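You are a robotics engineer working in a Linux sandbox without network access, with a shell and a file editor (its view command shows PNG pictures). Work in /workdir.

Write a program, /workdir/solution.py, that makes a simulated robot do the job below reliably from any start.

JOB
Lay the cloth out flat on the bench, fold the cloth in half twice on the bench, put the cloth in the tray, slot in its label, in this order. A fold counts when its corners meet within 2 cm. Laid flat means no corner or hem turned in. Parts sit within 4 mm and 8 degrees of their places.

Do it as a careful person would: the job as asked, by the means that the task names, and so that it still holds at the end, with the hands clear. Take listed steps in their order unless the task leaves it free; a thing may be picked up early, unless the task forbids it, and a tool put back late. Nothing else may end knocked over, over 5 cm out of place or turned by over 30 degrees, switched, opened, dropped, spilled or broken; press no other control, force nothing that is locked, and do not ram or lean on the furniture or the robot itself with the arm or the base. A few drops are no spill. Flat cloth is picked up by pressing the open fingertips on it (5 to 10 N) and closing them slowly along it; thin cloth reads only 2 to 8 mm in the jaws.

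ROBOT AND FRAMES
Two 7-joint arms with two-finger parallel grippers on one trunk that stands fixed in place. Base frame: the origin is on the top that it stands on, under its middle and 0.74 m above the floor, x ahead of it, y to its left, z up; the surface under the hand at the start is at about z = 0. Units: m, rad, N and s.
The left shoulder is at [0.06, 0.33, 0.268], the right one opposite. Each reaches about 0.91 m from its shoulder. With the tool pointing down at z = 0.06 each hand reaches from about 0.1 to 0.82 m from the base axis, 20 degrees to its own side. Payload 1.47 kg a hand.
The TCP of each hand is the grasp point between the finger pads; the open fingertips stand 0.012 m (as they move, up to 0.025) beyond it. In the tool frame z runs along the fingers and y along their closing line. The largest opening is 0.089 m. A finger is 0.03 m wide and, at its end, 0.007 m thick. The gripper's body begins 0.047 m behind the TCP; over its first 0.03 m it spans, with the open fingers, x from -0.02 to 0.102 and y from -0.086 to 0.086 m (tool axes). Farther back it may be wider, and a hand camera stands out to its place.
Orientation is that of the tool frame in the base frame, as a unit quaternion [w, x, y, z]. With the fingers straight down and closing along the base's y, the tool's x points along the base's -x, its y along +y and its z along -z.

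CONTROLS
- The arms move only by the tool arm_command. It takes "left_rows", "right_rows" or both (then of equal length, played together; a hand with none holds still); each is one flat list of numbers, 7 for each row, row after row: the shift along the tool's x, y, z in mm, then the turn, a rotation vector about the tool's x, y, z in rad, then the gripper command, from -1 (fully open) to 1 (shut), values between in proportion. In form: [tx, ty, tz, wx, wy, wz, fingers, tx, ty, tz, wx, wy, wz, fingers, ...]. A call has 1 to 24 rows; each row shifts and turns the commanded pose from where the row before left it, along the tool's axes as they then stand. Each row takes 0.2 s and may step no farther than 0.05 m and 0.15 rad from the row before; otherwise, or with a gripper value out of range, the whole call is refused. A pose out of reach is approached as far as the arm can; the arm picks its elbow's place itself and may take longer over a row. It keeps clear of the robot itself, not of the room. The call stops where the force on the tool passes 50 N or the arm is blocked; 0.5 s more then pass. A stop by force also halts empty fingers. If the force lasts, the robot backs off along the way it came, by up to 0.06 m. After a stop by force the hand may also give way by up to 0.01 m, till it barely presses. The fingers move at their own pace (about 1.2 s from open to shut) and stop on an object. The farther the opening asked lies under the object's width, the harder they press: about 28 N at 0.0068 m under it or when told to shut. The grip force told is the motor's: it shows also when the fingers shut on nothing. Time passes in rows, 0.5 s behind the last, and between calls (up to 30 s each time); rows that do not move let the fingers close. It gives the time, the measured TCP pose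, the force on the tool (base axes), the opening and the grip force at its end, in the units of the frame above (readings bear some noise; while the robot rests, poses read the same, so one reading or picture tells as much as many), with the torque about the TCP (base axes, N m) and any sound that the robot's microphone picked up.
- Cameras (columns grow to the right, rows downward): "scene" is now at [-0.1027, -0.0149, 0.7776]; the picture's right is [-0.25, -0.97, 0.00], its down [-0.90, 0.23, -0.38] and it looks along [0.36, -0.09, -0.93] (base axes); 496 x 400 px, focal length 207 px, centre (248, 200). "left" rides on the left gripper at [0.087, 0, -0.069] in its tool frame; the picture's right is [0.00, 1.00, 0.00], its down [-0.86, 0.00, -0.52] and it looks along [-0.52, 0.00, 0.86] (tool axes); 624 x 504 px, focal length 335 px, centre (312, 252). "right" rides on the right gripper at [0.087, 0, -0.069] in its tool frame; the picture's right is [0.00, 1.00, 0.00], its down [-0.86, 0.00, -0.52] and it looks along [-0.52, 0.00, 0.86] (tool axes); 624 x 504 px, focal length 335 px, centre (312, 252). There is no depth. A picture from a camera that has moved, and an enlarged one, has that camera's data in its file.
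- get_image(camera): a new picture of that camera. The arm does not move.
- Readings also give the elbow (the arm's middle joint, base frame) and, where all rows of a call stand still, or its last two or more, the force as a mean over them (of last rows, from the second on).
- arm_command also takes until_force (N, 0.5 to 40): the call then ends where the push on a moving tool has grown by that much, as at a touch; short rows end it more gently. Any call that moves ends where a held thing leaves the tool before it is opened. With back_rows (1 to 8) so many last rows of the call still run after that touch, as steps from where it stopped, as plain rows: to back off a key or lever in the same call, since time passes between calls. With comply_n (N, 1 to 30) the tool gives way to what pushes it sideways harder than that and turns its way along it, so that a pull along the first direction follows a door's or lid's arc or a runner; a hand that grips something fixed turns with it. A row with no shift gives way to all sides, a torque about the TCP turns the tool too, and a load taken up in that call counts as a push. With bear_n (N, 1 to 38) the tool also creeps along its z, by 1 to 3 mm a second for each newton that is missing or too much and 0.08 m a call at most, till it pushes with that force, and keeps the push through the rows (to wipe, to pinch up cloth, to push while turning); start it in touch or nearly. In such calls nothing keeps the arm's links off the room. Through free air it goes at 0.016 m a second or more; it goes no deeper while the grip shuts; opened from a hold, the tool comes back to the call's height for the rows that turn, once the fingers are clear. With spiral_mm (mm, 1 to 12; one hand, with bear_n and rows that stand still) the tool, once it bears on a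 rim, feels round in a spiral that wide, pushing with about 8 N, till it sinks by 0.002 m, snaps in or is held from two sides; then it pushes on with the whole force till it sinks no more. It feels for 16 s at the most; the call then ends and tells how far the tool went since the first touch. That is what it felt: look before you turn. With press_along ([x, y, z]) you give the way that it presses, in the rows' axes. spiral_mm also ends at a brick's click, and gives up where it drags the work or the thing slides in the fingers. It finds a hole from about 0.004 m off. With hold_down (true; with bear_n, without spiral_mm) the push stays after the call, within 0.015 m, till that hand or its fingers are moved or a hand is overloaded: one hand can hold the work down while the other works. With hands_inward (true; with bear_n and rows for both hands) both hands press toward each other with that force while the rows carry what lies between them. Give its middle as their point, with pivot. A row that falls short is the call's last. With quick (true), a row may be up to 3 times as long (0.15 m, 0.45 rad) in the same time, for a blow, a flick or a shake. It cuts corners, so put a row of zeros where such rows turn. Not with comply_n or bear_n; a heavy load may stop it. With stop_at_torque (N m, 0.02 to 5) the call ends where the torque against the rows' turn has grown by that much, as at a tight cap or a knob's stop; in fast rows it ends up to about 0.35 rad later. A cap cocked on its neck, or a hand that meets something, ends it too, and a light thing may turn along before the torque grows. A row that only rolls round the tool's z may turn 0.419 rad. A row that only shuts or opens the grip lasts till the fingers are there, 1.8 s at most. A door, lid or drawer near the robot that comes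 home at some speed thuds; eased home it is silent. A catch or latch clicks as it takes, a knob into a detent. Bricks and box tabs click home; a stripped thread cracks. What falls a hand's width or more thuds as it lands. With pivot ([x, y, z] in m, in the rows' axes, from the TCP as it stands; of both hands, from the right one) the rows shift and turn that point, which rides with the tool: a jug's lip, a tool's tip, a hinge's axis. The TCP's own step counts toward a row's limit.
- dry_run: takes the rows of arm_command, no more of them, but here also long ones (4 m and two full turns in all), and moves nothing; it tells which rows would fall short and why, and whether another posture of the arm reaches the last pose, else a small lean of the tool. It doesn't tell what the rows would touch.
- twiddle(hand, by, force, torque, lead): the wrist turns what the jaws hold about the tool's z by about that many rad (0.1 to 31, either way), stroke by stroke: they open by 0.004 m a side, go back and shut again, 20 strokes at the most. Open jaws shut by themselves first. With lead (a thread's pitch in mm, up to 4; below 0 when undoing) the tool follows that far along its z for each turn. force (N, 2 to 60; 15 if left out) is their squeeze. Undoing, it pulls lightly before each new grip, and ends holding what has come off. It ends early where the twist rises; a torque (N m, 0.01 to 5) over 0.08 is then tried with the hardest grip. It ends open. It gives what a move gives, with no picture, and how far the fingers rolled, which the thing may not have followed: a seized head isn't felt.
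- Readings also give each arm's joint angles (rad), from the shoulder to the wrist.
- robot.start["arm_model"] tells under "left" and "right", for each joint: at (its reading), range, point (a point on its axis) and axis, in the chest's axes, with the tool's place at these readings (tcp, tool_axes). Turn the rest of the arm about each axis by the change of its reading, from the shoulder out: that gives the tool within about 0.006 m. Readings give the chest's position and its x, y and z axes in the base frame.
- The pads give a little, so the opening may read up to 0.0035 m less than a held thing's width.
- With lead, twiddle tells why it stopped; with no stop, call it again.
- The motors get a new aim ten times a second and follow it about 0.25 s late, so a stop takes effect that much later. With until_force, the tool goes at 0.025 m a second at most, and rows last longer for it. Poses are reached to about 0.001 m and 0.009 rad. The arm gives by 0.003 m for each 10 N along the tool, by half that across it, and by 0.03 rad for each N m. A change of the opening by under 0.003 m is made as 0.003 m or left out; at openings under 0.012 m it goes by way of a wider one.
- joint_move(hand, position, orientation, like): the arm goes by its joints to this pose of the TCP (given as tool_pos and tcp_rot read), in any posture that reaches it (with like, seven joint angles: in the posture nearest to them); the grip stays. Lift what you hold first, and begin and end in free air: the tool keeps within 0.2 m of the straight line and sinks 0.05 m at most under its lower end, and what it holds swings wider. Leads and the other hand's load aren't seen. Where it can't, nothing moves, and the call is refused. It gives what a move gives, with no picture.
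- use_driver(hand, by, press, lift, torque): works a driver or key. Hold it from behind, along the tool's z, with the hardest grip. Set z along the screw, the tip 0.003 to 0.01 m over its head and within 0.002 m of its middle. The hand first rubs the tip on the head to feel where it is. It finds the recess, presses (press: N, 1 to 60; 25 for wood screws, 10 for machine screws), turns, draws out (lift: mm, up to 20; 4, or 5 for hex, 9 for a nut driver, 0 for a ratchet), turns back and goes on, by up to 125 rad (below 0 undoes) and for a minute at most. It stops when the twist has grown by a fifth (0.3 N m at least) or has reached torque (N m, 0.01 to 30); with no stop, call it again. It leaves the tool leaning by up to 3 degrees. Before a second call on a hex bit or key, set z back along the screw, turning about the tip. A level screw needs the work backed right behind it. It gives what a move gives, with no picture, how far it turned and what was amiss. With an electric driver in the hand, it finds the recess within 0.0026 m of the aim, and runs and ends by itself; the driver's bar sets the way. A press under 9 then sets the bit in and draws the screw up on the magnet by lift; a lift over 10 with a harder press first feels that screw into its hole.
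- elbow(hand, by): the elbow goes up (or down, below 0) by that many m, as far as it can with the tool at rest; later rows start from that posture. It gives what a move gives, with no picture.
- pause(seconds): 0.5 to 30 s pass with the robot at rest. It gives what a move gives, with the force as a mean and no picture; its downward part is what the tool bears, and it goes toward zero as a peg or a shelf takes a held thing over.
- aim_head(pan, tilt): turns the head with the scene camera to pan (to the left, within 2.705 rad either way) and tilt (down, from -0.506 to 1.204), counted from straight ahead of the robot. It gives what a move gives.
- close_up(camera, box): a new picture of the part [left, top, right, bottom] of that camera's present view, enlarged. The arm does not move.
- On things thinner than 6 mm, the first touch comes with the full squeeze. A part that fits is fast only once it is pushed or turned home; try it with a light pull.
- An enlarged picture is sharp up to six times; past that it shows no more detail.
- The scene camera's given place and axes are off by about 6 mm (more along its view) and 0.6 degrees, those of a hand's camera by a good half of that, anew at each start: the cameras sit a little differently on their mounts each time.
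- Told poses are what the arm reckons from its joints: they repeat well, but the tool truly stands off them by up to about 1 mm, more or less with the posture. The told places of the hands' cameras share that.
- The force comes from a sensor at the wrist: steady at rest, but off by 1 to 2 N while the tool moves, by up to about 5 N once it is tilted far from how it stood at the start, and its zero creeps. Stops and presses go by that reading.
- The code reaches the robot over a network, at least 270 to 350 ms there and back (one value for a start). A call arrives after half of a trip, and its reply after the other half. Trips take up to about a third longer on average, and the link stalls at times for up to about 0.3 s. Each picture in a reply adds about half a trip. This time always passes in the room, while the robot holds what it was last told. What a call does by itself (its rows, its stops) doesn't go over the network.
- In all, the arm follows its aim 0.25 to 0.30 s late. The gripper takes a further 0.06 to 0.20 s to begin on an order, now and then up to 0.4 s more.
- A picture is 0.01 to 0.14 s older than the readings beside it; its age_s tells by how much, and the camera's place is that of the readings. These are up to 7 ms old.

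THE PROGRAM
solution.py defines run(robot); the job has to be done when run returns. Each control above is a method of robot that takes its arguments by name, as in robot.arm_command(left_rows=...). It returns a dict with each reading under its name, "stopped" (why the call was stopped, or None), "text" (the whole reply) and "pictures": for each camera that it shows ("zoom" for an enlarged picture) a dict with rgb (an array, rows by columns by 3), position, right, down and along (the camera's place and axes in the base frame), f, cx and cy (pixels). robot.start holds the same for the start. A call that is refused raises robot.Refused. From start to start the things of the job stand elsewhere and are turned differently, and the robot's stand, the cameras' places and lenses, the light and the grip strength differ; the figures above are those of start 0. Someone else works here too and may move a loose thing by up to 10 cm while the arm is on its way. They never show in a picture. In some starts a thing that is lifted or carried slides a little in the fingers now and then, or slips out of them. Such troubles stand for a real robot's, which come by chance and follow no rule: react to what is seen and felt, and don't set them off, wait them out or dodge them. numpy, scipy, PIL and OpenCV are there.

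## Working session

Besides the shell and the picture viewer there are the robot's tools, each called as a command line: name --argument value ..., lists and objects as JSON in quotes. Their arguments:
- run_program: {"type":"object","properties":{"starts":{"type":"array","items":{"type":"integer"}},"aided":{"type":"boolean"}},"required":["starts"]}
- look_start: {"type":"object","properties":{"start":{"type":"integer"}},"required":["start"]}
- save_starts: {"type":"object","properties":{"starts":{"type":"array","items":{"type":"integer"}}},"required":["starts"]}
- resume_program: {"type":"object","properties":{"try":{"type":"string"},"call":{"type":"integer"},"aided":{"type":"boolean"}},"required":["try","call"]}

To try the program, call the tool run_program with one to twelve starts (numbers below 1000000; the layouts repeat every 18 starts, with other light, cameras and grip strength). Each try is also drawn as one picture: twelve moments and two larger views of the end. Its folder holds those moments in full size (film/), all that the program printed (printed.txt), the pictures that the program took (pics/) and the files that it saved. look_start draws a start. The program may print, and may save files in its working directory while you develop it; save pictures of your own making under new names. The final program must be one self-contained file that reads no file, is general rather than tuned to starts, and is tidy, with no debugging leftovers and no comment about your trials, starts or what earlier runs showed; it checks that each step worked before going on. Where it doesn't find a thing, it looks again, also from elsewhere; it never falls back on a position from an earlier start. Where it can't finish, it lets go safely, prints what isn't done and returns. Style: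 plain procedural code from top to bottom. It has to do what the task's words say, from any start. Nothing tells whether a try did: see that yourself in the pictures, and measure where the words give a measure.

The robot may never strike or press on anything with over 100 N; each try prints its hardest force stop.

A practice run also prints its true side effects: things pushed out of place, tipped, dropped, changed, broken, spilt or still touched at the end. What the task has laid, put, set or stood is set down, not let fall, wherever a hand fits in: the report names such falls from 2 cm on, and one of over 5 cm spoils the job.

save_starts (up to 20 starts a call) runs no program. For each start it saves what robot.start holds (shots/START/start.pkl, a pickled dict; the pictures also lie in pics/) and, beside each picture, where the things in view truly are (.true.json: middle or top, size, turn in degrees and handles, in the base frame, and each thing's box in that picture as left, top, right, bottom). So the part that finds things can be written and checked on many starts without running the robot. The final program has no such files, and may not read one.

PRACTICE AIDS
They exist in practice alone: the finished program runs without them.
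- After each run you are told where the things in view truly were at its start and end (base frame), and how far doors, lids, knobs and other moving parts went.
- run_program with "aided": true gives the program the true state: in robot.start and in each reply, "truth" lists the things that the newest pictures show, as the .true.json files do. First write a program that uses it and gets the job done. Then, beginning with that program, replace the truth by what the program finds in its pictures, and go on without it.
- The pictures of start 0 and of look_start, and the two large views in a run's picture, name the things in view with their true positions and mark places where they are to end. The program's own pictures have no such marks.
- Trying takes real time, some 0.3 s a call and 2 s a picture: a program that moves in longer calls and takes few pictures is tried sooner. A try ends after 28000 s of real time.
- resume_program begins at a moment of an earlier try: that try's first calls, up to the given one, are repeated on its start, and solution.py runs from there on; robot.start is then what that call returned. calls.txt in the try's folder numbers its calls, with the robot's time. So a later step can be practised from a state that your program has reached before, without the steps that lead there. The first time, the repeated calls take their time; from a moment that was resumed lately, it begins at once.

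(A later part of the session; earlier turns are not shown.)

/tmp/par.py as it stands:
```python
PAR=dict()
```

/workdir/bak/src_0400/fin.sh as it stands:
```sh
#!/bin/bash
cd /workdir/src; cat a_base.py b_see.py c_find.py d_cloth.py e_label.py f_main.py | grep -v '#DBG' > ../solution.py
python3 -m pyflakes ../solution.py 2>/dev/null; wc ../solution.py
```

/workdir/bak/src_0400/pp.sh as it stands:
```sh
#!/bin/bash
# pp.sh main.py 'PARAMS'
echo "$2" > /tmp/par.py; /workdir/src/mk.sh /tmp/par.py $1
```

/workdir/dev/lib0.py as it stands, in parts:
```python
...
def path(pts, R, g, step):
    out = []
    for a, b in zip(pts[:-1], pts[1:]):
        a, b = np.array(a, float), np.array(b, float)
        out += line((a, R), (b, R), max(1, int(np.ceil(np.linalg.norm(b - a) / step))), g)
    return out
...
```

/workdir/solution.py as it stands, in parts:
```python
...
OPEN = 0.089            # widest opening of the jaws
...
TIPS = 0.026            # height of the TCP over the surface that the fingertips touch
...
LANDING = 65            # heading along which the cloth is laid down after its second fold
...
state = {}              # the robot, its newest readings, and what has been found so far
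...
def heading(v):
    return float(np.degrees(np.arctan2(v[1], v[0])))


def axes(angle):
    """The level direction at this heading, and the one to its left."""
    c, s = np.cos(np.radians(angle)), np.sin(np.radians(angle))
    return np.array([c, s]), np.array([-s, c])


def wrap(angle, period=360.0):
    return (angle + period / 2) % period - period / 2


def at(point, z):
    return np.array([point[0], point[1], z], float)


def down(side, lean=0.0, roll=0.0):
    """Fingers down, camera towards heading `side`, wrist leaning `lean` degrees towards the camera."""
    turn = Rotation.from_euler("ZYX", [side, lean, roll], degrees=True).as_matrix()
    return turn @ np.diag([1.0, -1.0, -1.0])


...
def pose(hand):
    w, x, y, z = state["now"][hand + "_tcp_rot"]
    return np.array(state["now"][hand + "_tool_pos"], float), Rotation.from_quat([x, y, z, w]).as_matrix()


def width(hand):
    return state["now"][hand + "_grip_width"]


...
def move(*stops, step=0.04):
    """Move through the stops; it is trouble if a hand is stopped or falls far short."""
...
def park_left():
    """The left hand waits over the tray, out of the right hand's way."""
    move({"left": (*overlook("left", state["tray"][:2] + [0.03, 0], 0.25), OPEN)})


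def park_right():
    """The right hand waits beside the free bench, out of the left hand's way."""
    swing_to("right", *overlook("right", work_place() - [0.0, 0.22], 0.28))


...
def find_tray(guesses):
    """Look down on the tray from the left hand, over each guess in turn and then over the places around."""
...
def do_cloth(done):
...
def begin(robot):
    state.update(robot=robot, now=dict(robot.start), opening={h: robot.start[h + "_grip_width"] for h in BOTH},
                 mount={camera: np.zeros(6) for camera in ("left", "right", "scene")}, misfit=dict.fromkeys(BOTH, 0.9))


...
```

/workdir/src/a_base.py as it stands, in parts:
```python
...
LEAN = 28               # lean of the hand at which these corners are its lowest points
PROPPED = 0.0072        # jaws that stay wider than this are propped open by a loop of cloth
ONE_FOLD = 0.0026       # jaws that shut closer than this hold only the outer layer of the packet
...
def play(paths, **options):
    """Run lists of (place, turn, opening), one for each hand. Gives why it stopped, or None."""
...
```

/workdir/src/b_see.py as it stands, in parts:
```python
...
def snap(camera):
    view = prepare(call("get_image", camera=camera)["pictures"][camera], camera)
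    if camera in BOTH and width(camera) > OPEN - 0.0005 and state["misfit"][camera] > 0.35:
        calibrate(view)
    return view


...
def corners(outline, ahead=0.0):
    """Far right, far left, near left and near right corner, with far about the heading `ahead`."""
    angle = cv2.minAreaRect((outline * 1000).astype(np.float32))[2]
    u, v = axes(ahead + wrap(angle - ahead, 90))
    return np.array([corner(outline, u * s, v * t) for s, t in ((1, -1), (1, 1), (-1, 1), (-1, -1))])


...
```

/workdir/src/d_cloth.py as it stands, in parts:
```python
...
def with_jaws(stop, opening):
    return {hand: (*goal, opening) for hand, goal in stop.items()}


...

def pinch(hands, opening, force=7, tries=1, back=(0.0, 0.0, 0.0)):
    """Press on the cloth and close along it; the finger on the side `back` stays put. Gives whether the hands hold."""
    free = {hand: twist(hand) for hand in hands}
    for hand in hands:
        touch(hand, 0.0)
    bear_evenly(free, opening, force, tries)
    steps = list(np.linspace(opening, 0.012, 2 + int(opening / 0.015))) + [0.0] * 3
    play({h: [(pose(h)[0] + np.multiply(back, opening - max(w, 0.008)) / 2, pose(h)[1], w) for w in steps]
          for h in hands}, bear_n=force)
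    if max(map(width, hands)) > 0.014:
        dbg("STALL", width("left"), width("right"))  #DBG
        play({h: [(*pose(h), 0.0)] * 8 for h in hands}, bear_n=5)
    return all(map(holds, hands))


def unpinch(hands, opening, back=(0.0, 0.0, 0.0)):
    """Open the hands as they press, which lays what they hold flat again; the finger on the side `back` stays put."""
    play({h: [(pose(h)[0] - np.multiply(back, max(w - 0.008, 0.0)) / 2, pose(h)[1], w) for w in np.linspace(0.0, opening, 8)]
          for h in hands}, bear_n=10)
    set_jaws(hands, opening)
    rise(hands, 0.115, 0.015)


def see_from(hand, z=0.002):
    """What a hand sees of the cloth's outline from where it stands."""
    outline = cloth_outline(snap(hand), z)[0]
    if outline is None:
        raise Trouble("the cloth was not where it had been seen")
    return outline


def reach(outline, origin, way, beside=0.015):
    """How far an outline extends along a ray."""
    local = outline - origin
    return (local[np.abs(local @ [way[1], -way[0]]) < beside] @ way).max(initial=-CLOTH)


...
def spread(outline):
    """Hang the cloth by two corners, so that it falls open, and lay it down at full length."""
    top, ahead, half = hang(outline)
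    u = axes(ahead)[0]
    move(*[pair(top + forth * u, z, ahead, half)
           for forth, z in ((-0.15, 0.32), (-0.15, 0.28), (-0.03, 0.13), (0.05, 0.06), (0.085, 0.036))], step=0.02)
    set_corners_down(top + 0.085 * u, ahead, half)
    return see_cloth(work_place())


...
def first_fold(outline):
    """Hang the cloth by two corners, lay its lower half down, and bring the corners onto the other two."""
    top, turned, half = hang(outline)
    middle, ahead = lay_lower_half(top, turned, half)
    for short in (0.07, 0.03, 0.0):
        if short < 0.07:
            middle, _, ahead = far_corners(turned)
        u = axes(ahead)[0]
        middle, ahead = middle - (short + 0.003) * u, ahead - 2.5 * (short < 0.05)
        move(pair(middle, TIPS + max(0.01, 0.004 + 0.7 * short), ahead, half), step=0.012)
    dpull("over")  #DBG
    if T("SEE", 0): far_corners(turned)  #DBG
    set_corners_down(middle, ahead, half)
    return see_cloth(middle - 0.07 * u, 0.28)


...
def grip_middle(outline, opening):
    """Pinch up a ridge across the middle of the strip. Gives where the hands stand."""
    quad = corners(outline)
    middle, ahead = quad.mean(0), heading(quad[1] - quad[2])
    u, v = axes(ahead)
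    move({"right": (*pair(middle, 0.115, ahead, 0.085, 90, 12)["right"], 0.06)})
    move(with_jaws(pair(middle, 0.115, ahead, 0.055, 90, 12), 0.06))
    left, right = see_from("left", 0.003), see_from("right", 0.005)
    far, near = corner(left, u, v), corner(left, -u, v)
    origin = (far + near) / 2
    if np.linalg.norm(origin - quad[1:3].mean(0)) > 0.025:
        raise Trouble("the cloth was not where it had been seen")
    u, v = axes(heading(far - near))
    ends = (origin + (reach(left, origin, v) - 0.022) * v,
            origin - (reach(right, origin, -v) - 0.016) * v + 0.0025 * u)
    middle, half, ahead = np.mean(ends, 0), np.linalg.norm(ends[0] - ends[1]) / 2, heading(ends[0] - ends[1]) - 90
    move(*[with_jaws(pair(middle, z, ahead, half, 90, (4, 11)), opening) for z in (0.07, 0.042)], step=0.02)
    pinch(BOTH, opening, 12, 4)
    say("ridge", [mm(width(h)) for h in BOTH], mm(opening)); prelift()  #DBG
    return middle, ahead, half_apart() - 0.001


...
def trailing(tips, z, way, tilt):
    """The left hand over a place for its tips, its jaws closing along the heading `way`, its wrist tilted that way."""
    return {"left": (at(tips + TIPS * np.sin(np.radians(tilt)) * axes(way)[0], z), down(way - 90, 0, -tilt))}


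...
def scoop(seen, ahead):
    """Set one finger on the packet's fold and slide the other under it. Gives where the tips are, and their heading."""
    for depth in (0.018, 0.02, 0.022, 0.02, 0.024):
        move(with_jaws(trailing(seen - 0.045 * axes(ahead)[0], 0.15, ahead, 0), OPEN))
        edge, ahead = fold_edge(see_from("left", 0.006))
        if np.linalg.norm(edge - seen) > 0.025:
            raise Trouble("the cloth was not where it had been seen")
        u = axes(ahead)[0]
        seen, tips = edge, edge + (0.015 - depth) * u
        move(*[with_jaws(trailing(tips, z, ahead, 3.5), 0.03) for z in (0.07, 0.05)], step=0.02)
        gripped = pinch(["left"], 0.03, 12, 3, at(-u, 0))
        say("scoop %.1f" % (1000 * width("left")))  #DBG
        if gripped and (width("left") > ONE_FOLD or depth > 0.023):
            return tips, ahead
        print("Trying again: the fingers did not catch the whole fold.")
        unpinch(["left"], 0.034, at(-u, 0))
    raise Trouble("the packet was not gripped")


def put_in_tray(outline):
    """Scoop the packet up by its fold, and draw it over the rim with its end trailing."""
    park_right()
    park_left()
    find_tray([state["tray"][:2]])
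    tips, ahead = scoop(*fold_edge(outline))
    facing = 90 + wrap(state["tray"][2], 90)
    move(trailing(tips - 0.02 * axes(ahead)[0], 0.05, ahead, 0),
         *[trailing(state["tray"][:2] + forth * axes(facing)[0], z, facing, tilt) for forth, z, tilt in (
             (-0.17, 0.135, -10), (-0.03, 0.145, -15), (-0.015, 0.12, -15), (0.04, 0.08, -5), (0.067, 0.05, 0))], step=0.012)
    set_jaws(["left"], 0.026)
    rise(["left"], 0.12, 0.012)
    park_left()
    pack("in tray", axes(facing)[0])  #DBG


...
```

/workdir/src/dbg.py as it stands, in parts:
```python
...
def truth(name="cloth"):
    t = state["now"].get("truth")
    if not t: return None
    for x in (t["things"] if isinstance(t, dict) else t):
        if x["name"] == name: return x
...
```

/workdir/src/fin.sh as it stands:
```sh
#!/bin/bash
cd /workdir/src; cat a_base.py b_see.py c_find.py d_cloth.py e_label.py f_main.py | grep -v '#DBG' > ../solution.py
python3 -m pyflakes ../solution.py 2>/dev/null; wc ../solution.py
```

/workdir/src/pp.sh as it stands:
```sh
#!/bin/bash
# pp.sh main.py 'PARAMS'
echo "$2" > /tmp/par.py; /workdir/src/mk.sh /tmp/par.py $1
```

```bash
cd /workdir; cp -r src bak/src_0522; cp solution.py bak/sol_214.py; grep -n "^def corners" -A14 src/b_see.py; grep -n "^def corner(" -A14 src/b_see.py; cat > src/t_corner.py <<'EOF'


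def leading(tips, z, way, tilt):
    return {"left": (at(tips + TIPS * np.sin(np.radians(tilt)) * axes(way)[0], z), down(way + 90, 0, tilt))}


def open_corner(outline, way):
    quad = corners(outline, way - 135)
    way = heading(quad[2] - quad[0])
    u = axes(way)[0]
    origin = quad[2] - 0.05 * u
    return origin + reach(outline, origin, u, 0.02) * u, way


def rep(tag, u, tips=None):
    snap("left")
    if not truth(): return say(tag, "cloth not in view")
    C = np.array(truth()["own_corners"]); D = np.linalg.norm(C[:, None] - C[None], axis=2)
    R = (C[:, :2] - (C[:, :2].mean(0) if tips is None else tips)) * 1000
    say("%-8s" % tag, "al", (R @ u).round().astype(int).tolist(), "lat", (R @ [-u[1], u[0]]).round().astype(int).tolist(), "z", mm(C[:, 2]),
        "MAX %.0f top %.0f open %.2f" % (D.max() * 1000, truth()["top_z"] * 1000, truth()["lies_open"]))


def cscoop(seen, way, V):
    for depth in (V["D"], V["D"] + 0.003, V["D"]):
        move(with_jaws(leading(seen - 0.06 * axes(way)[0], 0.16, way, 0), OPEN))
        tip, way = open_corner(see_from("left", 0.003), way)
        u = axes(way)[0]
        opening = depth + 0.012
        seen, tips = tip, tip + (opening / 2 - depth) * u
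        rep("before", u, tip)
        tilt = np.degrees(V["H"] / (opening + 0.007))
        move(*[with_jaws(leading(tips, z, way, tilt), opening) for z in (0.07, 0.045)], step=0.02)
        gripped = pinch(["left"], opening, 12, 4, at(-u, 0))
        say("scoop", V, "w %.1f" % (1000 * width("left")), "z %.1f" % (pose("left")[0][2] * 1000))
        rep("pinched", u, (pose("left")[0] + TIPS * pose("left")[1][:, 2])[:2])
        if gripped:
            return tip - depth * u, way
        unpinch(["left"], opening + 0.004, at(-u, 0))
    raise KeyError("the packet was not gripped")


def carry(tips, way, middle, facing, floor):
    u, w = axes(way)[0], axes(facing)[0]
    move(*[leading(tips - back * u, z, way, 0) for back, z in ((0.01, 0.05), (0.09, 0.16), (0.12, 0.27))], step=0.015)
    say("lifted w %.1f" % (1000 * width("left")))
    move(leading(middle - 0.16 * w, 0.275 + floor, facing, 0), step=0.018)
    move(*[leading(middle + forth * w, z + floor, facing, tilt) for forth, z, tilt in (
        (-0.125, 0.236, 0), (-0.10, 0.208, 0), (-0.01, 0.131, 0), (0.05, 0.071, 1), (0.078, 0.031, 3))], step=0.012)
    unpinch(["left"], 0.034, at(-w, 0))


def put_in_tray(outline):
    import os
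    park_right()
    park_left()
    find_tray([state["tray"][:2]])
    V = PAR["V"][os.urandom(1)[0] % len(PAR["V"])]
    seen, way = open_corner(outline, LANDING + 135)
    tips, way = cscoop(seen, way, V)
    facing = 225 + wrap(state["tray"][2], 90)
    carry(tips, way, state["tray"][:2], facing, 0.014)
    park_left()
    rep("in tray", axes(facing)[0])


def run(robot):
    begin(robot)
    do_cloth([])
EOF
cd src; sed -i 's/middle - (short + 0.003) \* u, ahead - 2.5/middle - (short + 0.001) * u, ahead - 2.5/; s/- 0.016) \* v + 0.0025 \* u)/- 0.016) * v + 0.0015 * u)/' d_cloth.py; grep -n "short + 0.001\|0.0015 \* u" d_cloth.py; ./pp.sh t_corner.py 'PAR=dict(V=[dict(D=0.024,H=0.0023),dict(D=0.031,H=0.0023)])'; python3 -m pyflakes ../solution.py 2>/dev/null | head; python3 - <<'EOF'
import sys; sys.path.insert(0,'/workdir')
import solution as s, numpy as np
a=s.trailing(np.zeros(2),0.05,65,10)['left']; print(a[0], a[1][:,2], a[1][:,0])
a=s.leading(np.zeros(2),0.05,200,10)['left']; print(a[0], a[1][:,2], a[1][:,0], s.axes(200)[0])
u,v=s.axes(65); t=np.linspace(-1,1,40)*0.075
o=np.vstack([np.outer(t,u)+0.075*v,0.075*u-np.outer(t,v),-np.outer(t,u)-0.075*v,-0.075*u+np.outer(t,v)])
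print(s.open_corner(o,200), -0.075*u+0.075*v)
EOF
```

```text
103:def corners(outline, ahead=0.0):
104-    """Far right, far left, near left and near right corner, with far about the heading `ahead`."""
105-    angle = cv2.minAreaRect((outline * 1000).astype(np.float32))[2]
106-    u, v = axes(ahead + wrap(angle - ahead, 90))
107-    return np.array([corner(outline, u * s, v * t) for s, t in ((1, -1), (1, 1), (-1, 1), (-1, -1))])
108-
109-
110-def sides(quad):
111-    """Lengths of the far, left, near and right side."""
112-    return np.linalg.norm(np.roll(quad, -1, 0) - quad, axis=1)
113-
114-
115-def centre(outline):
116-    return (outline.min(0) + outline.max(0)) / 2
117-
95:def corner(outline, u, v):
96-    """The corner of an outline that points along u + v."""
97-    a, b = outline @ u, outline @ v
98-    tip = np.argmax(a + b)
99-    near = np.hypot(a - a[tip], b - b[tip]) < 0.018
100-    return a[near].max() * u + b[near].max() * v
101-
102-
103-def corners(outline, ahead=0.0):
104-    """Far right, far left, near left and near right corner, with far about the heading `ahead`."""
105-    angle = cv2.minAreaRect((outline * 1000).astype(np.float32))[2]
106-    u, v = axes(ahead + wrap(angle - ahead, 90))
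107-    return np.array([corner(outline, u * s, v * t) for s, t in ((1, -1), (1, 1), (-1, 1), (-1, -1))])
108-
109-
191:        middle, ahead = middle - (short + 0.001) * u, ahead - 2.5 * (short < 0.05)
225:            origin - (reach(right, origin, -v) - 0.016) * v + 0.0015 * u)
[0.00190806 0.00409185 0.05      ] [-0.07338689 -0.1573787  -0.98480775] [ 0.90630779 -0.42261826  0.        ]
[-0.00424257 -0.00154417  0.05      ] [ 0.16317591  0.05939117 -0.98480775] [ 0.34202014 -0.93969262  0.        ] [-0.93969262 -0.34202014]
(array([-0.09966945, -0.03627671]), -160.00000000000003) [-0.09966945 -0.03627671]
```

run_program --starts '[188,191,193,194,196,197]' --aided true

```text
start 188: the program crashed; ended at 301 s after 144 calls; force stops 0; side effects: none; picture: runs/215_start188/film.png
truly, at the start (base frame, m): cloth middle [0.24, -0.714, 0.006], its own corners [[0.379, -0.815, 0.003], [0.378, -0.607, 0.005], [0.088, -0.636, 0.001], [0.103, -0.774, 0.001]], 59% lying open; bench top [0.225, -0.22, 0.0], turned 90.0 degrees; tray top [0.38, 0.01, 0.014], turned 90.0 degrees; label card middle [0.55, -0.03, 0.035], turned 90.0 degrees; fabric project board middle [0.42, 0.01, 0.012], turned 90.0 degrees; tray middle [0.38, 0.01, 0.037], turned 90.0 degrees
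truly, at the end (base frame, m): cloth middle [0.399, -0.306, 0.01], its own corners [[0.387, -0.285, 0.014], [0.414, -0.299, 0.003], [0.41, -0.29, 0.003], [0.369, -0.332, 0.017]], 21% lying open; bench top [0.225, -0.22, 0.0], turned 90.0 degrees; tray top [0.38, 0.01, 0.014], turned 90.0 degrees; label card middle [0.55, -0.03, 0.035], turned 90.0 degrees; tray middle [0.38, 0.01, 0.037], turned 90.0 degrees; fabric project board middle [0.42, 0.01, 0.012], turned 90.0 degrees
strip      top-bottom (ahead, left): right [7, -4] left [-6, -3] len [293, 292] top 14
ridge [3, 4] 56
packet   al [2, 2, -5, 1] lat [1, -1, 4, -4] | outer 1 inner -7 gap 4 rot -3 m 10 MAX 11 top 22
before   al [-5, -7, 2, -8] lat [-3, -3, 0, 0] z [1, 4, 3, 1] MAX 11 top 22 open 0.27
scoop {'D': 0.024, 'H': 0.0023} w 1.9 z 27.4
pinched  al [9, 1, 1, 1] lat [-3, -2, -1, 0] z [0, 12, 11, 3] MAX 14 top 22 open 0.26
Trying again: the left hand did not get there (out of reach).
packet   al [-40, 39, 38, -37] lat [46, -45, -39, 38] | outer 79 inner 76 gap -1 rot 84 m 13 MAX 120 top 28
before   al [2, -117, -113, -5] lat [-4, 0, -3, -1] z [1, 12, 10, 12] MAX 120 top 28 open 0.25
scoop {'D': 0.024, 'H': 0.0023} w 2.3 z 26.1
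pinched  al [1, -95, -91, 1] lat [-2, -4, -7, 1] z [2, 12, 10, 13] MAX 97 top 28 open 0.25
Trying again: the left hand did not get there (out of reach).
packet   al [-60, 29, 39, -8] lat [78, -40, -33, -5] | outer 89 inner 47 gap -31 rot 73 m 91 MAX 149 top 38
before   al [2, -146, -147, -96] lat [-1, -1, -13, 8] z [1, 5, 3, 12] MAX 149 top 38 open 0.27
scoop {'D': 0.031, 'H': 0.0023} w 1.5 z 25.5
pinched  al [0, -117, -116, -66] lat [1, -5, -17, 6] z [2, 5, 3, 12] MAX 118 top 38 open 0.26
Trying again: the left hand did not get there (out of reach).
not flat [189, 70, 194, 84] 0.0166
Traceback (most recent call last):
  File "solution.py", line 1341, in run
    do_cloth([])
    ~~~~~~~~^^^^
  File "solution.py", line 1092, in do_cloth
    outline, lost = look_again(outline) if lost else next_step(outline, done), False
                                                     ~~~~~~~~~^^^^^^^^^^^^^^^
  File "solution.py", line 1077, in next_step
    if T("STRICT", 1) and len(done): raise KeyError("odd shape")  #DBG
                                     ^^^^^^^^^^^^^^^^^^^^^^^^^^^
KeyError: 'odd shape'

start 191: the program crashed; ended at 307 s after 141 calls; force stops 0; side effects: none; picture: runs/215_start191/film.png
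truly, at the start (base frame, m): cloth middle [0.179, -0.651, 0.006], its own corners [[0.299, -0.772, 0.003], [0.332, -0.567, 0.005], [0.042, -0.549, 0.001], [0.033, -0.686, 0.001]], 60% lying open; bench top [0.225, -0.22, 0.0], turned 90.0 degrees; tray top [0.38, 0.01, 0.014], turned 90.0 degrees; label card middle [0.55, -0.03, 0.035], turned 90.0 degrees; tray middle [0.38, 0.01, 0.037], turned 90.0 degrees; fabric project board middle [0.42, 0.01, 0.012], turned 90.0 degrees
truly, at the end (base frame, m): cloth middle [0.445, -0.284, 0.01], its own corners [[0.42, -0.266, 0.014], [0.447, -0.276, 0.003], [0.438, -0.242, 0.005], [0.452, -0.277, 0.011]], 22% lying open; bench top [0.225, -0.22, 0.0], turned 90.0 degrees; tray top [0.38, 0.01, 0.014], turned 90.0 degrees; label card middle [0.55, -0.03, 0.035], turned 90.0 degrees; tray middle [0.38, 0.01, 0.037], turned 90.0 degrees; fabric project board middle [0.42, 0.01, 0.012], turned 90.0 degrees
strip      top-bottom (ahead, left): right [7, -5] left [-5, -3] len [293, 291] top 13
ridge [4, 4] 56
packet   al [3, 4, -7, 0] lat [-2, 3, 7, -8] | outer 1 inner -7 gap 7 rot -10 m 10 MAX 16 top 22
before   al [-10, -8, 3, -11] lat [0, -5, -2, 6] z [1, 3, 1, 1] MAX 16 top 22 open 0.28
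scoop {'D': 0.024, 'H': 0.0023} w 2.4 z 27.2
pinched  al [10, 1, 2, 8] lat [-1, -4, -1, 6] z [0, 10, 2, 1] MAX 15 top 22 open 0.27
Trying again: the left hand did not get there (out of reach).
packet   al [-21, 69, -24, -24] lat [16, -45, 19, 11] | outer 90 inner 1 gap 48 rot 27 m 70 MAX 113 top 21
before   al [-4, -114, -1, -5] lat [0, -3, 0, 7] z [1, 19, 13, 1] MAX 113 top 21 open 0.28
scoop {'D': 0.031, 'H': 0.0023} w 2.4 z 27.0
pinched  al [6, -81, 2, 2] lat [2, -6, 3, 8] z [0, 19, 24, 2] MAX 89 top 24 open 0.26
Trying again: the left hand did not get there (out of reach).
packet   al [-77, 33, 35, 9] lat [52, -33, -9, -10] | outer 109 inner 27 gap -44 rot 42 m 86 MAX 138 top 36
before   al [2, -136, -124, -103] lat [1, 1, -20, -2] z [4, 3, 36, 9] MAX 138 top 36 open 0.27
scoop {'D': 0.031, 'H': 0.0023} w 1.9 z 25.9
pinched  al [1, -105, -93, -73] lat [2, -2, -23, -5] z [1, 3, 35, 10] MAX 106 top 35 open 0.26
Trying again: the left hand did not get there (out of reach).
not flat [94, 171, 107, 165] 0.0173
Traceback (most recent call last):
  File "solution.py", line 1341, in run
    do_cloth([])
    ~~~~~~~~^^^^
  File "solution.py", line 1092, in do_cloth
    outline, lost = look_again(outline) if lost else next_step(outline, done), False
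                                                     ~~~~~~~~~^^^^^^^^^^^^^^^
  File "solution.py", line 1077, in next_step
    if T("STRICT", 1) and len(done): raise KeyError("odd shape")  #DBG
                                     ^^^^^^^^^^^^^^^^^^^^^^^^^^^
KeyError: 'odd shape'

start 193: the program crashed; ended at 284 s after 130 calls; force stops 0; side effects: none; picture: runs/215_start193/film.png
truly, at the start (base frame, m): cloth middle [0.228, -0.731, 0.006], its own corners [[0.337, -0.863, 0.003], [0.387, -0.66, 0.005], [0.101, -0.62, 0.001], [0.08, -0.756, 0.001]], 60% lying open; bench top [0.225, -0.22, 0.0], turned 90.0 degrees; tray top [0.38, 0.01, 0.014], turned 90.0 degrees; label card middle [0.55, -0.03, 0.035], turned 90.0 degrees; tray middle [0.38, 0.01, 0.037], turned 90.0 degrees; fabric project board middle [0.42, 0.01, 0.012], turned 90.0 degrees
truly, at the end (base frame, m): cloth middle [0.407, -0.292, 0.011], its own corners [[0.415, -0.284, 0.026], [0.417, -0.293, 0.006], [0.412, -0.29, 0.006], [0.401, -0.294, 0.008]], 19% lying open; bench top [0.225, -0.22, 0.0], turned 90.0 degrees; tray top [0.38, 0.01, 0.014], turned 90.0 degrees; label card middle [0.55, -0.03, 0.035], turned 90.0 degrees; tray middle [0.38, 0.01, 0.037], turned 90.0 degrees; fabric project board middle [0.42, 0.01, 0.012], turned 90.0 degrees
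strip      top-bottom (ahead, left): right [3, 0] left [-8, -3] len [290, 293] top 14
ridge [8, 4] 56
ridge [3, 3] 60
packet   al [4, 0, -6, 1] lat [2, -6, 2, 2] | outer -4 inner -7 gap 5 rot 4 m 9 MAX 10 top 26
before   al [-5, -8, 2, -3] lat [-6, 3, 1, -4] z [1, 4, 3, 1] MAX 10 top 26 open 0.27
scoop {'D': 0.024, 'H': 0.0023} w 4.0 z 27.0
pinched  al [15, 0, 0, 2] lat [-6, 3, 1, -3] z [0, 13, 12, 7] MAX 22 top 26 open 0.26
Trying again: the left hand did not get there (out of reach).
packet   al [-55, 20, 21, 14] lat [60, -27, -21, -11] | outer 75 inner 7 gap -36 rot 49 m 77 MAX 117 top 25
before   al [1, -114, -110, -98] lat [1, 7, 1, 0] z [3, 22, 20, 7] MAX 117 top 25 open 0.25
scoop {'D': 0.031, 'H': 0.0023} w 2.0 z 25.5
pinched  al [0, -83, -79, -66] lat [-2, 4, 0, -2] z [15, 22, 20, 7] MAX 84 top 25 open 0.24
Trying again: the left hand did not get there (out of reach).
not flat [207, 76, 155, 84] 0.0153
Traceback (most recent call last):
  File "solution.py", line 1341, in run
    do_cloth([])
    ~~~~~~~~^^^^
  File "solution.py", line 1092, in do_cloth
    outline, lost = look_again(outline) if lost else next_step(outline, done), False
                                                     ~~~~~~~~~^^^^^^^^^^^^^^^
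  File "solution.py", line 1077, in next_step
    if T("STRICT", 1) and len(done): raise KeyError("odd shape")  #DBG
                                     ^^^^^^^^^^^^^^^^^^^^^^^^^^^
KeyError: 'odd shape'

start 194: the program crashed; ended at 267 s after 118 calls; force stops 0; side effects: none; picture: runs/215_start194/film.png
truly, at the start (base frame, m): cloth middle [0.193, -0.7, 0.006], its own corners [[0.328, -0.806, 0.003], [0.333, -0.597, 0.005], [0.043, -0.617, 0.001], [0.054, -0.755, 0.001]], 59% lying open; bench top [0.225, -0.22, 0.0], turned 90.0 degrees; tray top [0.38, 0.01, 0.014], turned 90.0 degrees; label card middle [0.55, -0.03, 0.035], turned 90.0 degrees; tray middle [0.38, 0.01, 0.037], turned 90.0 degrees; fabric project board middle [0.42, 0.01, 0.012], turned 90.0 degrees
truly, at the end (base frame, m): cloth middle [0.4, -0.292, 0.011], its own corners [[0.389, -0.304, 0.018], [0.416, -0.289, 0.003], [0.421, -0.286, 0.003], [0.398, -0.31, 0.018]], 24% lying open; bench top [0.225, -0.22, 0.0], turned 90.0 degrees; tray top [0.38, 0.01, 0.014], turned 90.0 degrees; label card middle [0.55, -0.03, 0.035], turned 90.0 degrees; tray middle [0.38, 0.01, 0.037], turned 90.0 degrees; fabric project board middle [0.42, 0.01, 0.012], turned 90.0 degrees
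strip      top-bottom (ahead, left): right [7, -2] left [-7, -2] len [291, 291] top 14
ridge [6, 3] 56
packet   al [5, -1, -7, 4] lat [0, -2, 5, -2] | outer -5 inner -11 gap 4 rot -2 m 10 MAX 13 top 23
before   al [-10, -8, 2, -11] lat [-6, 0, 0, -3] z [1, 4, 3, 1] MAX 13 top 23 open 0.27
scoop {'D': 0.031, 'H': 0.0023} w 2.1 z 27.4
pinched  al [9, 1, 1, 0] lat [-6, 1, -3, -2] z [0, 22, 11, 2] MAX 24 top 22 open 0.26
Trying again: the left hand did not get there (out of reach).
packet   al [-45, 44, 41, -40] lat [47, -45, -39, 37] | outer 89 inner 81 gap -2 rot 84 m 15 MAX 128 top 26
before   al [2, -126, -120, -9] lat [-3, -3, -5, -1] z [1, 11, 14, 10] MAX 128 top 26 open 0.26
scoop {'D': 0.024, 'H': 0.0023} w 3.7 z 26.2
pinched  al [1, -105, -98, 1] lat [-2, -5, -7, 1] z [1, 12, 14, 14] MAX 106 top 26 open 0.25
Trying again: the left hand did not get there (out of reach).
not flat [182, 104, 167, 123] 0.0188
Traceback (most recent call last):
  File "solution.py", line 1341, in run
    do_cloth([])
    ~~~~~~~~^^^^
  File "solution.py", line 1092, in do_cloth
    outline, lost = look_again(outline) if lost else next_step(outline, done), False
                                                     ~~~~~~~~~^^^^^^^^^^^^^^^
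  File "solution.py", line 1077, in next_step
    if T("STRICT", 1) and len(done): raise KeyError("odd shape")  #DBG
                                     ^^^^^^^^^^^^^^^^^^^^^^^^^^^
KeyError: 'odd shape'

start 196: the program crashed; ended at 255 s after 119 calls; force stops 0; side effects: none; picture: runs/215_start196/film.png
truly, at the start (base frame, m): cloth middle [0.205, -0.676, 0.006], its own corners [[0.342, -0.778, 0.003], [0.343, -0.57, 0.005], [0.054, -0.597, 0.001], [0.067, -0.734, 0.001]], 59% lying open; bench top [0.225, -0.22, 0.0], turned 90.0 degrees; tray top [0.38, 0.01, 0.014], turned 90.0 degrees; label card middle [0.55, -0.03, 0.035], turned 90.0 degrees; tray middle [0.38, 0.01, 0.037], turned 90.0 degrees; fabric project board middle [0.42, 0.01, 0.012], turned 90.0 degrees
truly, at the end (base frame, m): cloth middle [0.455, -0.267, 0.014], its own corners [[0.391, -0.314, 0.006], [0.477, -0.261, 0.008], [0.444, -0.273, 0.005], [0.461, -0.271, 0.013]], 17% lying open; bench top [0.225, -0.22, 0.0], turned 90.0 degrees; tray top [0.38, 0.01, 0.014], turned 90.0 degrees; label card middle [0.55, -0.03, 0.035], turned 90.0 degrees; tray middle [0.38, 0.01, 0.037], turned 90.0 degrees; fabric project board middle [0.42, 0.01, 0.012], turned 90.0 degrees
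strip      top-bottom (ahead, left): right [8, -2] left [-7, -6] len [290, 294] top 14
ridge [3, 4] 56
packet   al [2, 3, -5, -1] lat [2, -3, 6, -4] | outer 1 inner -4 gap 5 rot -3 m 15 MAX 12 top 22
before   al [-7, -12, 1, -10] lat [-1, 1, 0, 5] z [1, 4, 3, 1] MAX 12 top 22 open 0.27
scoop {'D': 0.031, 'H': 0.0023} w 1.9 z 26.7
pinched  al [10, -1, 0, 0] lat [-1, 1, 0, 4] z [1, 17, 13, 6] MAX 19 top 22 open 0.26
Trying again: the left hand did not get there (out of reach).
packet   al [-55, 11, 30, 13] lat [58, -15, -31, -12] | outer 66 inner 17 gap -43 rot 46 m 53 MAX 127 top 34
before   al [1, -97, -122, -96] lat [0, 6, 5, 2] z [1, 20, 30, 29] MAX 127 top 34 open 0.23
scoop {'D': 0.031, 'H': 0.0023} w 1.9 z 25.2
pinched  al [-1, -66, -91, -65] lat [0, 4, 0, -1] z [2, 20, 29, 29] MAX 94 top 33 open 0.22
Trying again: the left hand did not get there (out of reach).
not flat [145, 63, 143, 144] 0.0131
Traceback (most recent call last):
  File "solution.py", line 1341, in run
    do_cloth([])
    ~~~~~~~~^^^^
  File "solution.py", line 1092, in do_cloth
    outline, lost = look_again(outline) if lost else next_step(outline, done), False
                                                     ~~~~~~~~~^^^^^^^^^^^^^^^
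  File "solution.py", line 1077, in next_step
    if T("STRICT", 1) and len(done): raise KeyError("odd shape")  #DBG
                                     ^^^^^^^^^^^^^^^^^^^^^^^^^^^
KeyError: 'odd shape'

start 197: the program crashed; ended at 260 s after 116 calls; force stops 0; side effects: none; picture: runs/215_start197/film.png
truly, at the start (base frame, m): cloth middle [0.229, -0.706, 0.006], its own corners [[0.383, -0.78, 0.003], [0.343, -0.575, 0.005], [0.065, -0.658, 0.001], [0.105, -0.789, 0.001]], 59% lying open; bench top [0.225, -0.22, 0.0], turned 90.0 degrees; tray top [0.38, 0.01, 0.014], turned 90.0 degrees; label card middle [0.55, -0.03, 0.035], turned 90.0 degrees; tray middle [0.38, 0.01, 0.037], turned 90.0 degrees; fabric project board middle [0.42, 0.01, 0.012], turned 90.0 degrees
truly, at the end (base frame, m): cloth middle [0.387, -0.292, 0.008], its own corners [[0.396, -0.3, 0.016], [0.407, -0.283, 0.004], [0.443, -0.289, 0.018], [0.397, -0.3, 0.019]], 20% lying open; bench top [0.225, -0.22, 0.0], turned 90.0 degrees; tray top [0.38, 0.01, 0.014], turned 90.0 degrees; label card middle [0.55, -0.03, 0.035], turned 90.0 degrees; tray middle [0.38, 0.01, 0.037], turned 90.0 degrees; fabric project board middle [0.42, 0.01, 0.012], turned 90.0 degrees
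strip      top-bottom (ahead, left): right [8, -8] left [-7, 0] len [295, 287] top 13
ridge [5, 3] 56
packet   al [3, -1, -4, 2] lat [1, -1, 5, -6] | outer -4 inner -6 gap 2 rot -5 m 13 MAX 13 top 22
before   al [-7, -5, 2, -11] lat [-1, 2, 0, 5] z [1, 3, 2, 1] MAX 13 top 22 open 0.27
scoop {'D': 0.024, 'H': 0.0023} w 1.6 z 26.9
pinched  al [13, 1, 1, 8] lat [-3, 2, 0, 4] z [0, 15, 2, 1] MAX 20 top 22 open 0.26
Trying again: the left hand did not get there (out of reach).
packet   al [-20, 61, -20, -22] lat [21, -55, 19, 15] | outer 81 inner 2 gap 42 rot 36 m 81 MAX 113 top 21
before   al [-1, -112, -2, -3] lat [0, 1, 2, 7] z [1, 17, 13, 1] MAX 113 top 21 open 0.27
scoop {'D': 0.031, 'H': 0.0023} w 3.5 z 26.2
pinched  al [1, -82, 1, 1] lat [-1, -3, 1, 5] z [3, 17, 27, 1] MAX 85 top 27 open 0.25
Trying again: the left hand did not get there (out of reach).
not flat [165, 74, 189, 89] 0.0157
Traceback (most recent call last):
  File "solution.py", line 1341, in run
    do_cloth([])
    ~~~~~~~~^^^^
  File "solution.py", line 1092, in do_cloth
    outline, lost = look_again(outline) if lost else next_step(outline, done), False
                                                     ~~~~~~~~~^^^^^^^^^^^^^^^
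  File "solution.py", line 1077, in next_step
    if T("STRICT", 1) and len(done): raise KeyError("odd shape")  #DBG
                                     ^^^^^^^^^^^^^^^^^^^^^^^^^^^
KeyError: 'odd shape'
```

```bash
cd /workdir; for d in runs/215_*; do awk '/before/{f=1} f&&/uneven/{printf "%s ",$0} /scoop/{print; exit}' $d/log.txt | sed 's/uneven//g'; done; echo; for n in 206 207 208 211 213; do echo "run $n: $(grep -h -A14 '^def scoop' $(ls -d runs/${n}_* | head -1)/solution.py | grep -E 'trailing\(tips|pinch\(\[|for depth' | tr -s ' ' | tr '\n' ';' | cut -c1-420)"; grep -h '^PAR' $(ls -d runs/${n}_* | head -1)/solution.py | cut -c1-200; done; for d in runs/211_* runs/207_*; do awk '/packet  /{f=1} f&&/uneven/{printf "%s ",$3 $4} /scoop/{printf "%s ", $3} /in tray  /{print $0; exit}' $d/log.txt | sed 's/uneven//g; s/lat.*MAX/MAX/' ; done
```

```text
[174]  [0.59] [176]  [0.28] [178] scoop {'D': 0.024, 'H': 0.0023} w 1.9 z 27.4
[178]  [0.57] [180]  [0.33] [182] scoop {'D': 0.024, 'H': 0.0023} w 2.4 z 27.2
[206]  [0.43] [207]  [0.42] [209]  [-0.14] [211] scoop {'D': 0.024, 'H': 0.0023} w 4.0 z 27.0
[186]  [0.54] [188]  [0.1] [190] scoop {'D': 0.031, 'H': 0.0023} w 2.1 z 27.4
[176]  [0.2] [178] scoop {'D': 0.031, 'H': 0.0023} w 1.9 z 26.7
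[179]  [0.54] [180]  [0.17] [183] scoop {'D': 0.024, 'H': 0.0023} w 1.6 z 26.9

run 206:  for depth in (0.016, 0.02, 0.024):; move(*[with_jaws(trailing(tips, z, ahead, 3.5), 0.03) for z in (0.07, 0.05)], step=0.02); gripped = pinch(["left"], 0.03, 12, 3, at(-u, 0)); unpinch(["left"], 0.034, at(-u, 0));
run 207:  for depth in (0.016, 0.02, 0.024):; move(*[with_jaws(trailing(tips, z, ahead, 3.5), 0.03) for z in (0.07, 0.05)], step=0.02); gripped = pinch(["left"], 0.03, 12, 3, at(-u, 0)); unpinch(["left"], 0.034, at(-u, 0));
run 208:  for depth in (0.016, 0.02, 0.024):; move(*[with_jaws(trailing(tips, z, ahead, 3.5), 0.03) for z in (0.07, 0.05)], step=0.02); gripped = pinch(["left"], 0.03, 12, 3, at(-u, 0)); unpinch(["left"], 0.034, at(-u, 0));
run 211:  for depth in (0.016, 0.02, 0.024):; move(*[with_jaws(trailing(tips, z, ahead, 3.5), 0.03) for z in (0.07, 0.05)], step=0.02); gripped = pinch(["left"], 0.03, 12, 3, at(-u, 0)); unpinch(["left"], 0.034, at(-u, 0));
run 213:  for depth in T('DEPTHS', (0.016, 0.02, 0.024)):; move(*[with_jaws(trailing(tips, z, ahead, 3.5), 0.03) for z in (0.07, 0.05)], step=0.02); gripped = pinch(["left"], 0.03, 12, 3, at(-u, 0)); unpinch(["left"], 0.034, at(-u, 0));
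[1.15] [0.7] [0.65] 4.1 [212] in tray  al [2, 0, -4, 2] MAX 12 top 38
[0.84] [0.83] [0.18] 3.6 [255] in tray  al [6, 13, -10, -10] MAX 30 top 43
[0.88] [0.42] [0.35] 2.1 [200] in tray  al [3, 8, -9, -1] MAX 17 top 37
[0.84] [0.12] 2.3 [191] in tray  al [-2, 29, -16, -11] MAX 47 top 37
[0.96] [1.] [0.63] 0.3 [1.47] [0.58] [0.99] 3.7 [253] in tray  al [0, 5, -3, -1] MAX 15 top 37
[0.43] [0.28] 3.2 [254] in tray  al [1, -3, 0, 1] MAX 18 top 38
[1.11] [0.41] [0.1] 2.0 [204] in tray  al [5, 13, -14, -4] MAX 27 top 35
[1.27] [0.73] [0.43] 6.5 [201] in tray  al [-4, 14, -5, -6] MAX 20 top 38
[1.09] [0.2] 2.0 [211] in tray  al [3, 2, -2, -2] MAX 18 top 39
[1.15] [0.48] [0.81] 3.6 [209] in tray  al [1, -1, -2, 2] MAX 15 top 37
[0.42] [0.37] [0.2] 3.9 [198] in tray  al [1, -1, -2, 1] MAX 13 top 37
[0.57] [0.1] 2.1 [195] in tray  al [0, 1, -1, 0] MAX 17 top 35
[0.17] 2.4 [215] in tray  al [4, 0, -3, -1] MAX 19 top 41
[1.23] [0.69] [0.49] 3.6 [197] in tray  al [4, 9, -15, 1] MAX 25 top 37
[0.75] [0.43] [0.65] 6.7 [200] in tray  al [4, 3, -4, -3] MAX 15 top 39
[0.84] [0.69] [0.66] 8.4 [190] in tray  al [6, 4, -9, -1] MAX 16 top 36
[0.83] [0.57] [0.49] 3.2 [239] in tray  al [3, -1, -1, 0] MAX 16 top 38
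[1.18] [0.81] [0.39] 2.9 [207] in tray  al [2, 13, -13, -2] MAX 26 top 36
[0.85] [0.35] [0.06] 7.7 [250] in tray  al [2, 9, -8, -4] MAX 19 top 36
[1.21] [0.92] [0.32] 4.3 [200] in tray  al [3, 11, -11, -2] MAX 22 top 36
[0.68] [0.76] [0.29] 6.8 [207] in tray  al [-2, 11, -6, -3] MAX 21 top 38
[1.29] [0.27] 2.0 [192] in tray  al [3, 0, -4, 1] MAX 13 top 39
[1.3] [1.01] [0.63] 0.0 [1.16] [0.49] [0.27] 3.5 [262] in tray  al [-5, 13, -4, -3] MAX 19 top 38
[1.1] [0.66] [0.43] 3.5 [197] in tray  al [-3, 10, -6, -2] MAX 18 top 37
```

```bash
cd /workdir/src; python3 - <<'EOF'
p='d_cloth.py'; s=open(p).read()
def rep(a,b):
    global s
    assert s.count(a)==1,(a,s.count(a)); s=s.replace(a,b)
rep('''def pinch(hands, opening, force=7''','''def stroke(hand, openings, back):
    """Go through these openings so that the finger on the side `back` stays put on the packet, the other on the bench."""
    place, turn = pose(hand)
    spans = np.maximum(openings, 0.008) + FINGER
    leans = Rotation.from_rotvec(np.outer(PILE / spans - PILE / spans[0], np.cross(back, [0, 0, 1]))).as_matrix()
    return [(place + np.multiply(back, spans[0] - span) / 2, lean @ turn, opening)
            for span, lean, opening in zip(spans, leans, openings)]


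def pinch(hands, opening, force=7''')
rep('''    play({h: [(pose(h)[0] + np.multiply(back, opening - max(w, 0.008)) / 2, pose(h)[1], w) for w in steps]
          for h in hands}, bear_n=force)
''','''    play({hand: stroke(hand, steps, back) for hand in hands}, bear_n=force)
''')
rep('''    play({h: [(pose(h)[0] - np.multiply(back, max(w - 0.008, 0.0)) / 2, pose(h)[1], w) for w in np.linspace(0.0, opening, 8)]
          for h in hands}, bear_n=10)
''','''    play({hand: stroke(hand, np.linspace(0.0, opening, 8), back) for hand in hands}, bear_n=10)
''')
rep("middle - (short + 0.001) * u, ahead - 2.5 *","middle - (short - 0.001) * u, ahead - 2.0 *")
rep("0.016) * v + 0.0015 * u)","0.016) * v + 0.0022 * u)")
rep("for depth in (0.018, 0.02, 0.022, 0.02, 0.024):","for depth, least in ((0.021, ONE_FOLD), (0.023, ONE_FOLD), (0.025, ONE_FOLD), (0.023, 0.0), (0.025, 0.0)):")
rep('''        u = axes(ahead)[0]
        seen, tips = edge, edge + (0.015 - depth) * u
        move(*[with_jaws(trailing(tips, z, ahead, 3.5), 0.03) for z in (0.07, 0.05)], step=0.02)
        gripped = pinch(["left"], 0.03, 12, 3, at(-u, 0))
''','''        u, opening = axes(ahead)[0], depth + 0.011
        seen, tips = edge, edge + (opening / 2 - depth) * u
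        move(*[with_jaws(trailing(tips, z, ahead, 3.0), opening) for z in (0.07, 0.05)], step=0.02)
        gripped = pinch(["left"], opening, 12, 3, at(-u, 0))
''')
rep('if gripped and (width("left") > ONE_FOLD or depth > 0.023):','if gripped and width("left") > least:')
rep('unpinch(["left"], 0.034, at(-u, 0))','unpinch(["left"], opening + 0.004, at(-u, 0))')
rep("(0.04, 0.08, -5), (0.067, 0.05, 0)","(0.037, 0.08, -5), (0.061, 0.05, 0)")
open(p,'w').write(s)
p='a_base.py'; s=open(p).read()
rep('''PROPPED = ''','''FINGER = 0.007          # thickness of a fingertip
PILE = 0.0018           # thickness of the packet's four layers under a pressing finger
PROPPED = ''')
open(p,'w').write(s)
EOF
./fin.sh; grep -n "FINGER\b\|PILE\|def stroke" ../solution.py; python3 - <<'EOF'
import sys; sys.path.insert(0,'/workdir')
import importlib, numpy as np, solution as s
from scipy.spatial.transform import Rotation
p,r=s.trailing(np.array([0.4,-0.2]),0.026,65,3)['left']; x,y,z,w=Rotation.from_matrix(r).as_quat()
s.state['now']={'left_tcp_rot':[w,x,y,z],'left_tool_pos':p}
u=s.axes(65)[0]
for st in (list(np.linspace(0.032,0.012,4))+[0.0]*3, np.linspace(0,0.036,8)):
  for q,t,o in s.stroke('left',st,s.at(-u,0)): print(round((q-p)[:2]@u*1000,1), round(-np.degrees(t[:2,2]@u),1), round(o,3))
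print(s.stroke('left',[0.03,0.0],(0.,0.,0.))[1][1]-r)
EOF
```

```text
 1110  6475 50073 ../solution.py
24:FINGER = 0.007          # thickness of a fingertip
25:PILE = 0.0018           # thickness of the packet's four layers under a pressing finger
560:def stroke(hand, openings, back):
563:    spans = np.maximum(openings, 0.008) + FINGER
564:    leans = Rotation.from_rotvec(np.outer(PILE / spans - PILE / spans[0], np.cross(back, [0, 0, 1]))).as_matrix()
0.0 3.0 0.032
-3.3 3.5 0.025
-6.7 4.4 0.019
-10.0 5.8 0.012
-12.0 7.2 0.0
-12.0 7.2 0.0
-12.0 7.2 0.0
0.0 3.0 0.0
0.0 3.0 0.005
1.1 2.1 0.01
3.7 0.7 0.015
6.3 -0.1 0.021
8.9 -0.7 0.026
11.4 -1.2 0.031
14.0 -1.5 0.036
[[ 2.22044605e-16 -5.55111512e-17 -6.93889390e-18]
 [-5.55111512e-17 -1.11022302e-16 -1.38777878e-17]
 [ 1.73472348e-18  1.38777878e-17 -2.22044605e-16]]
```

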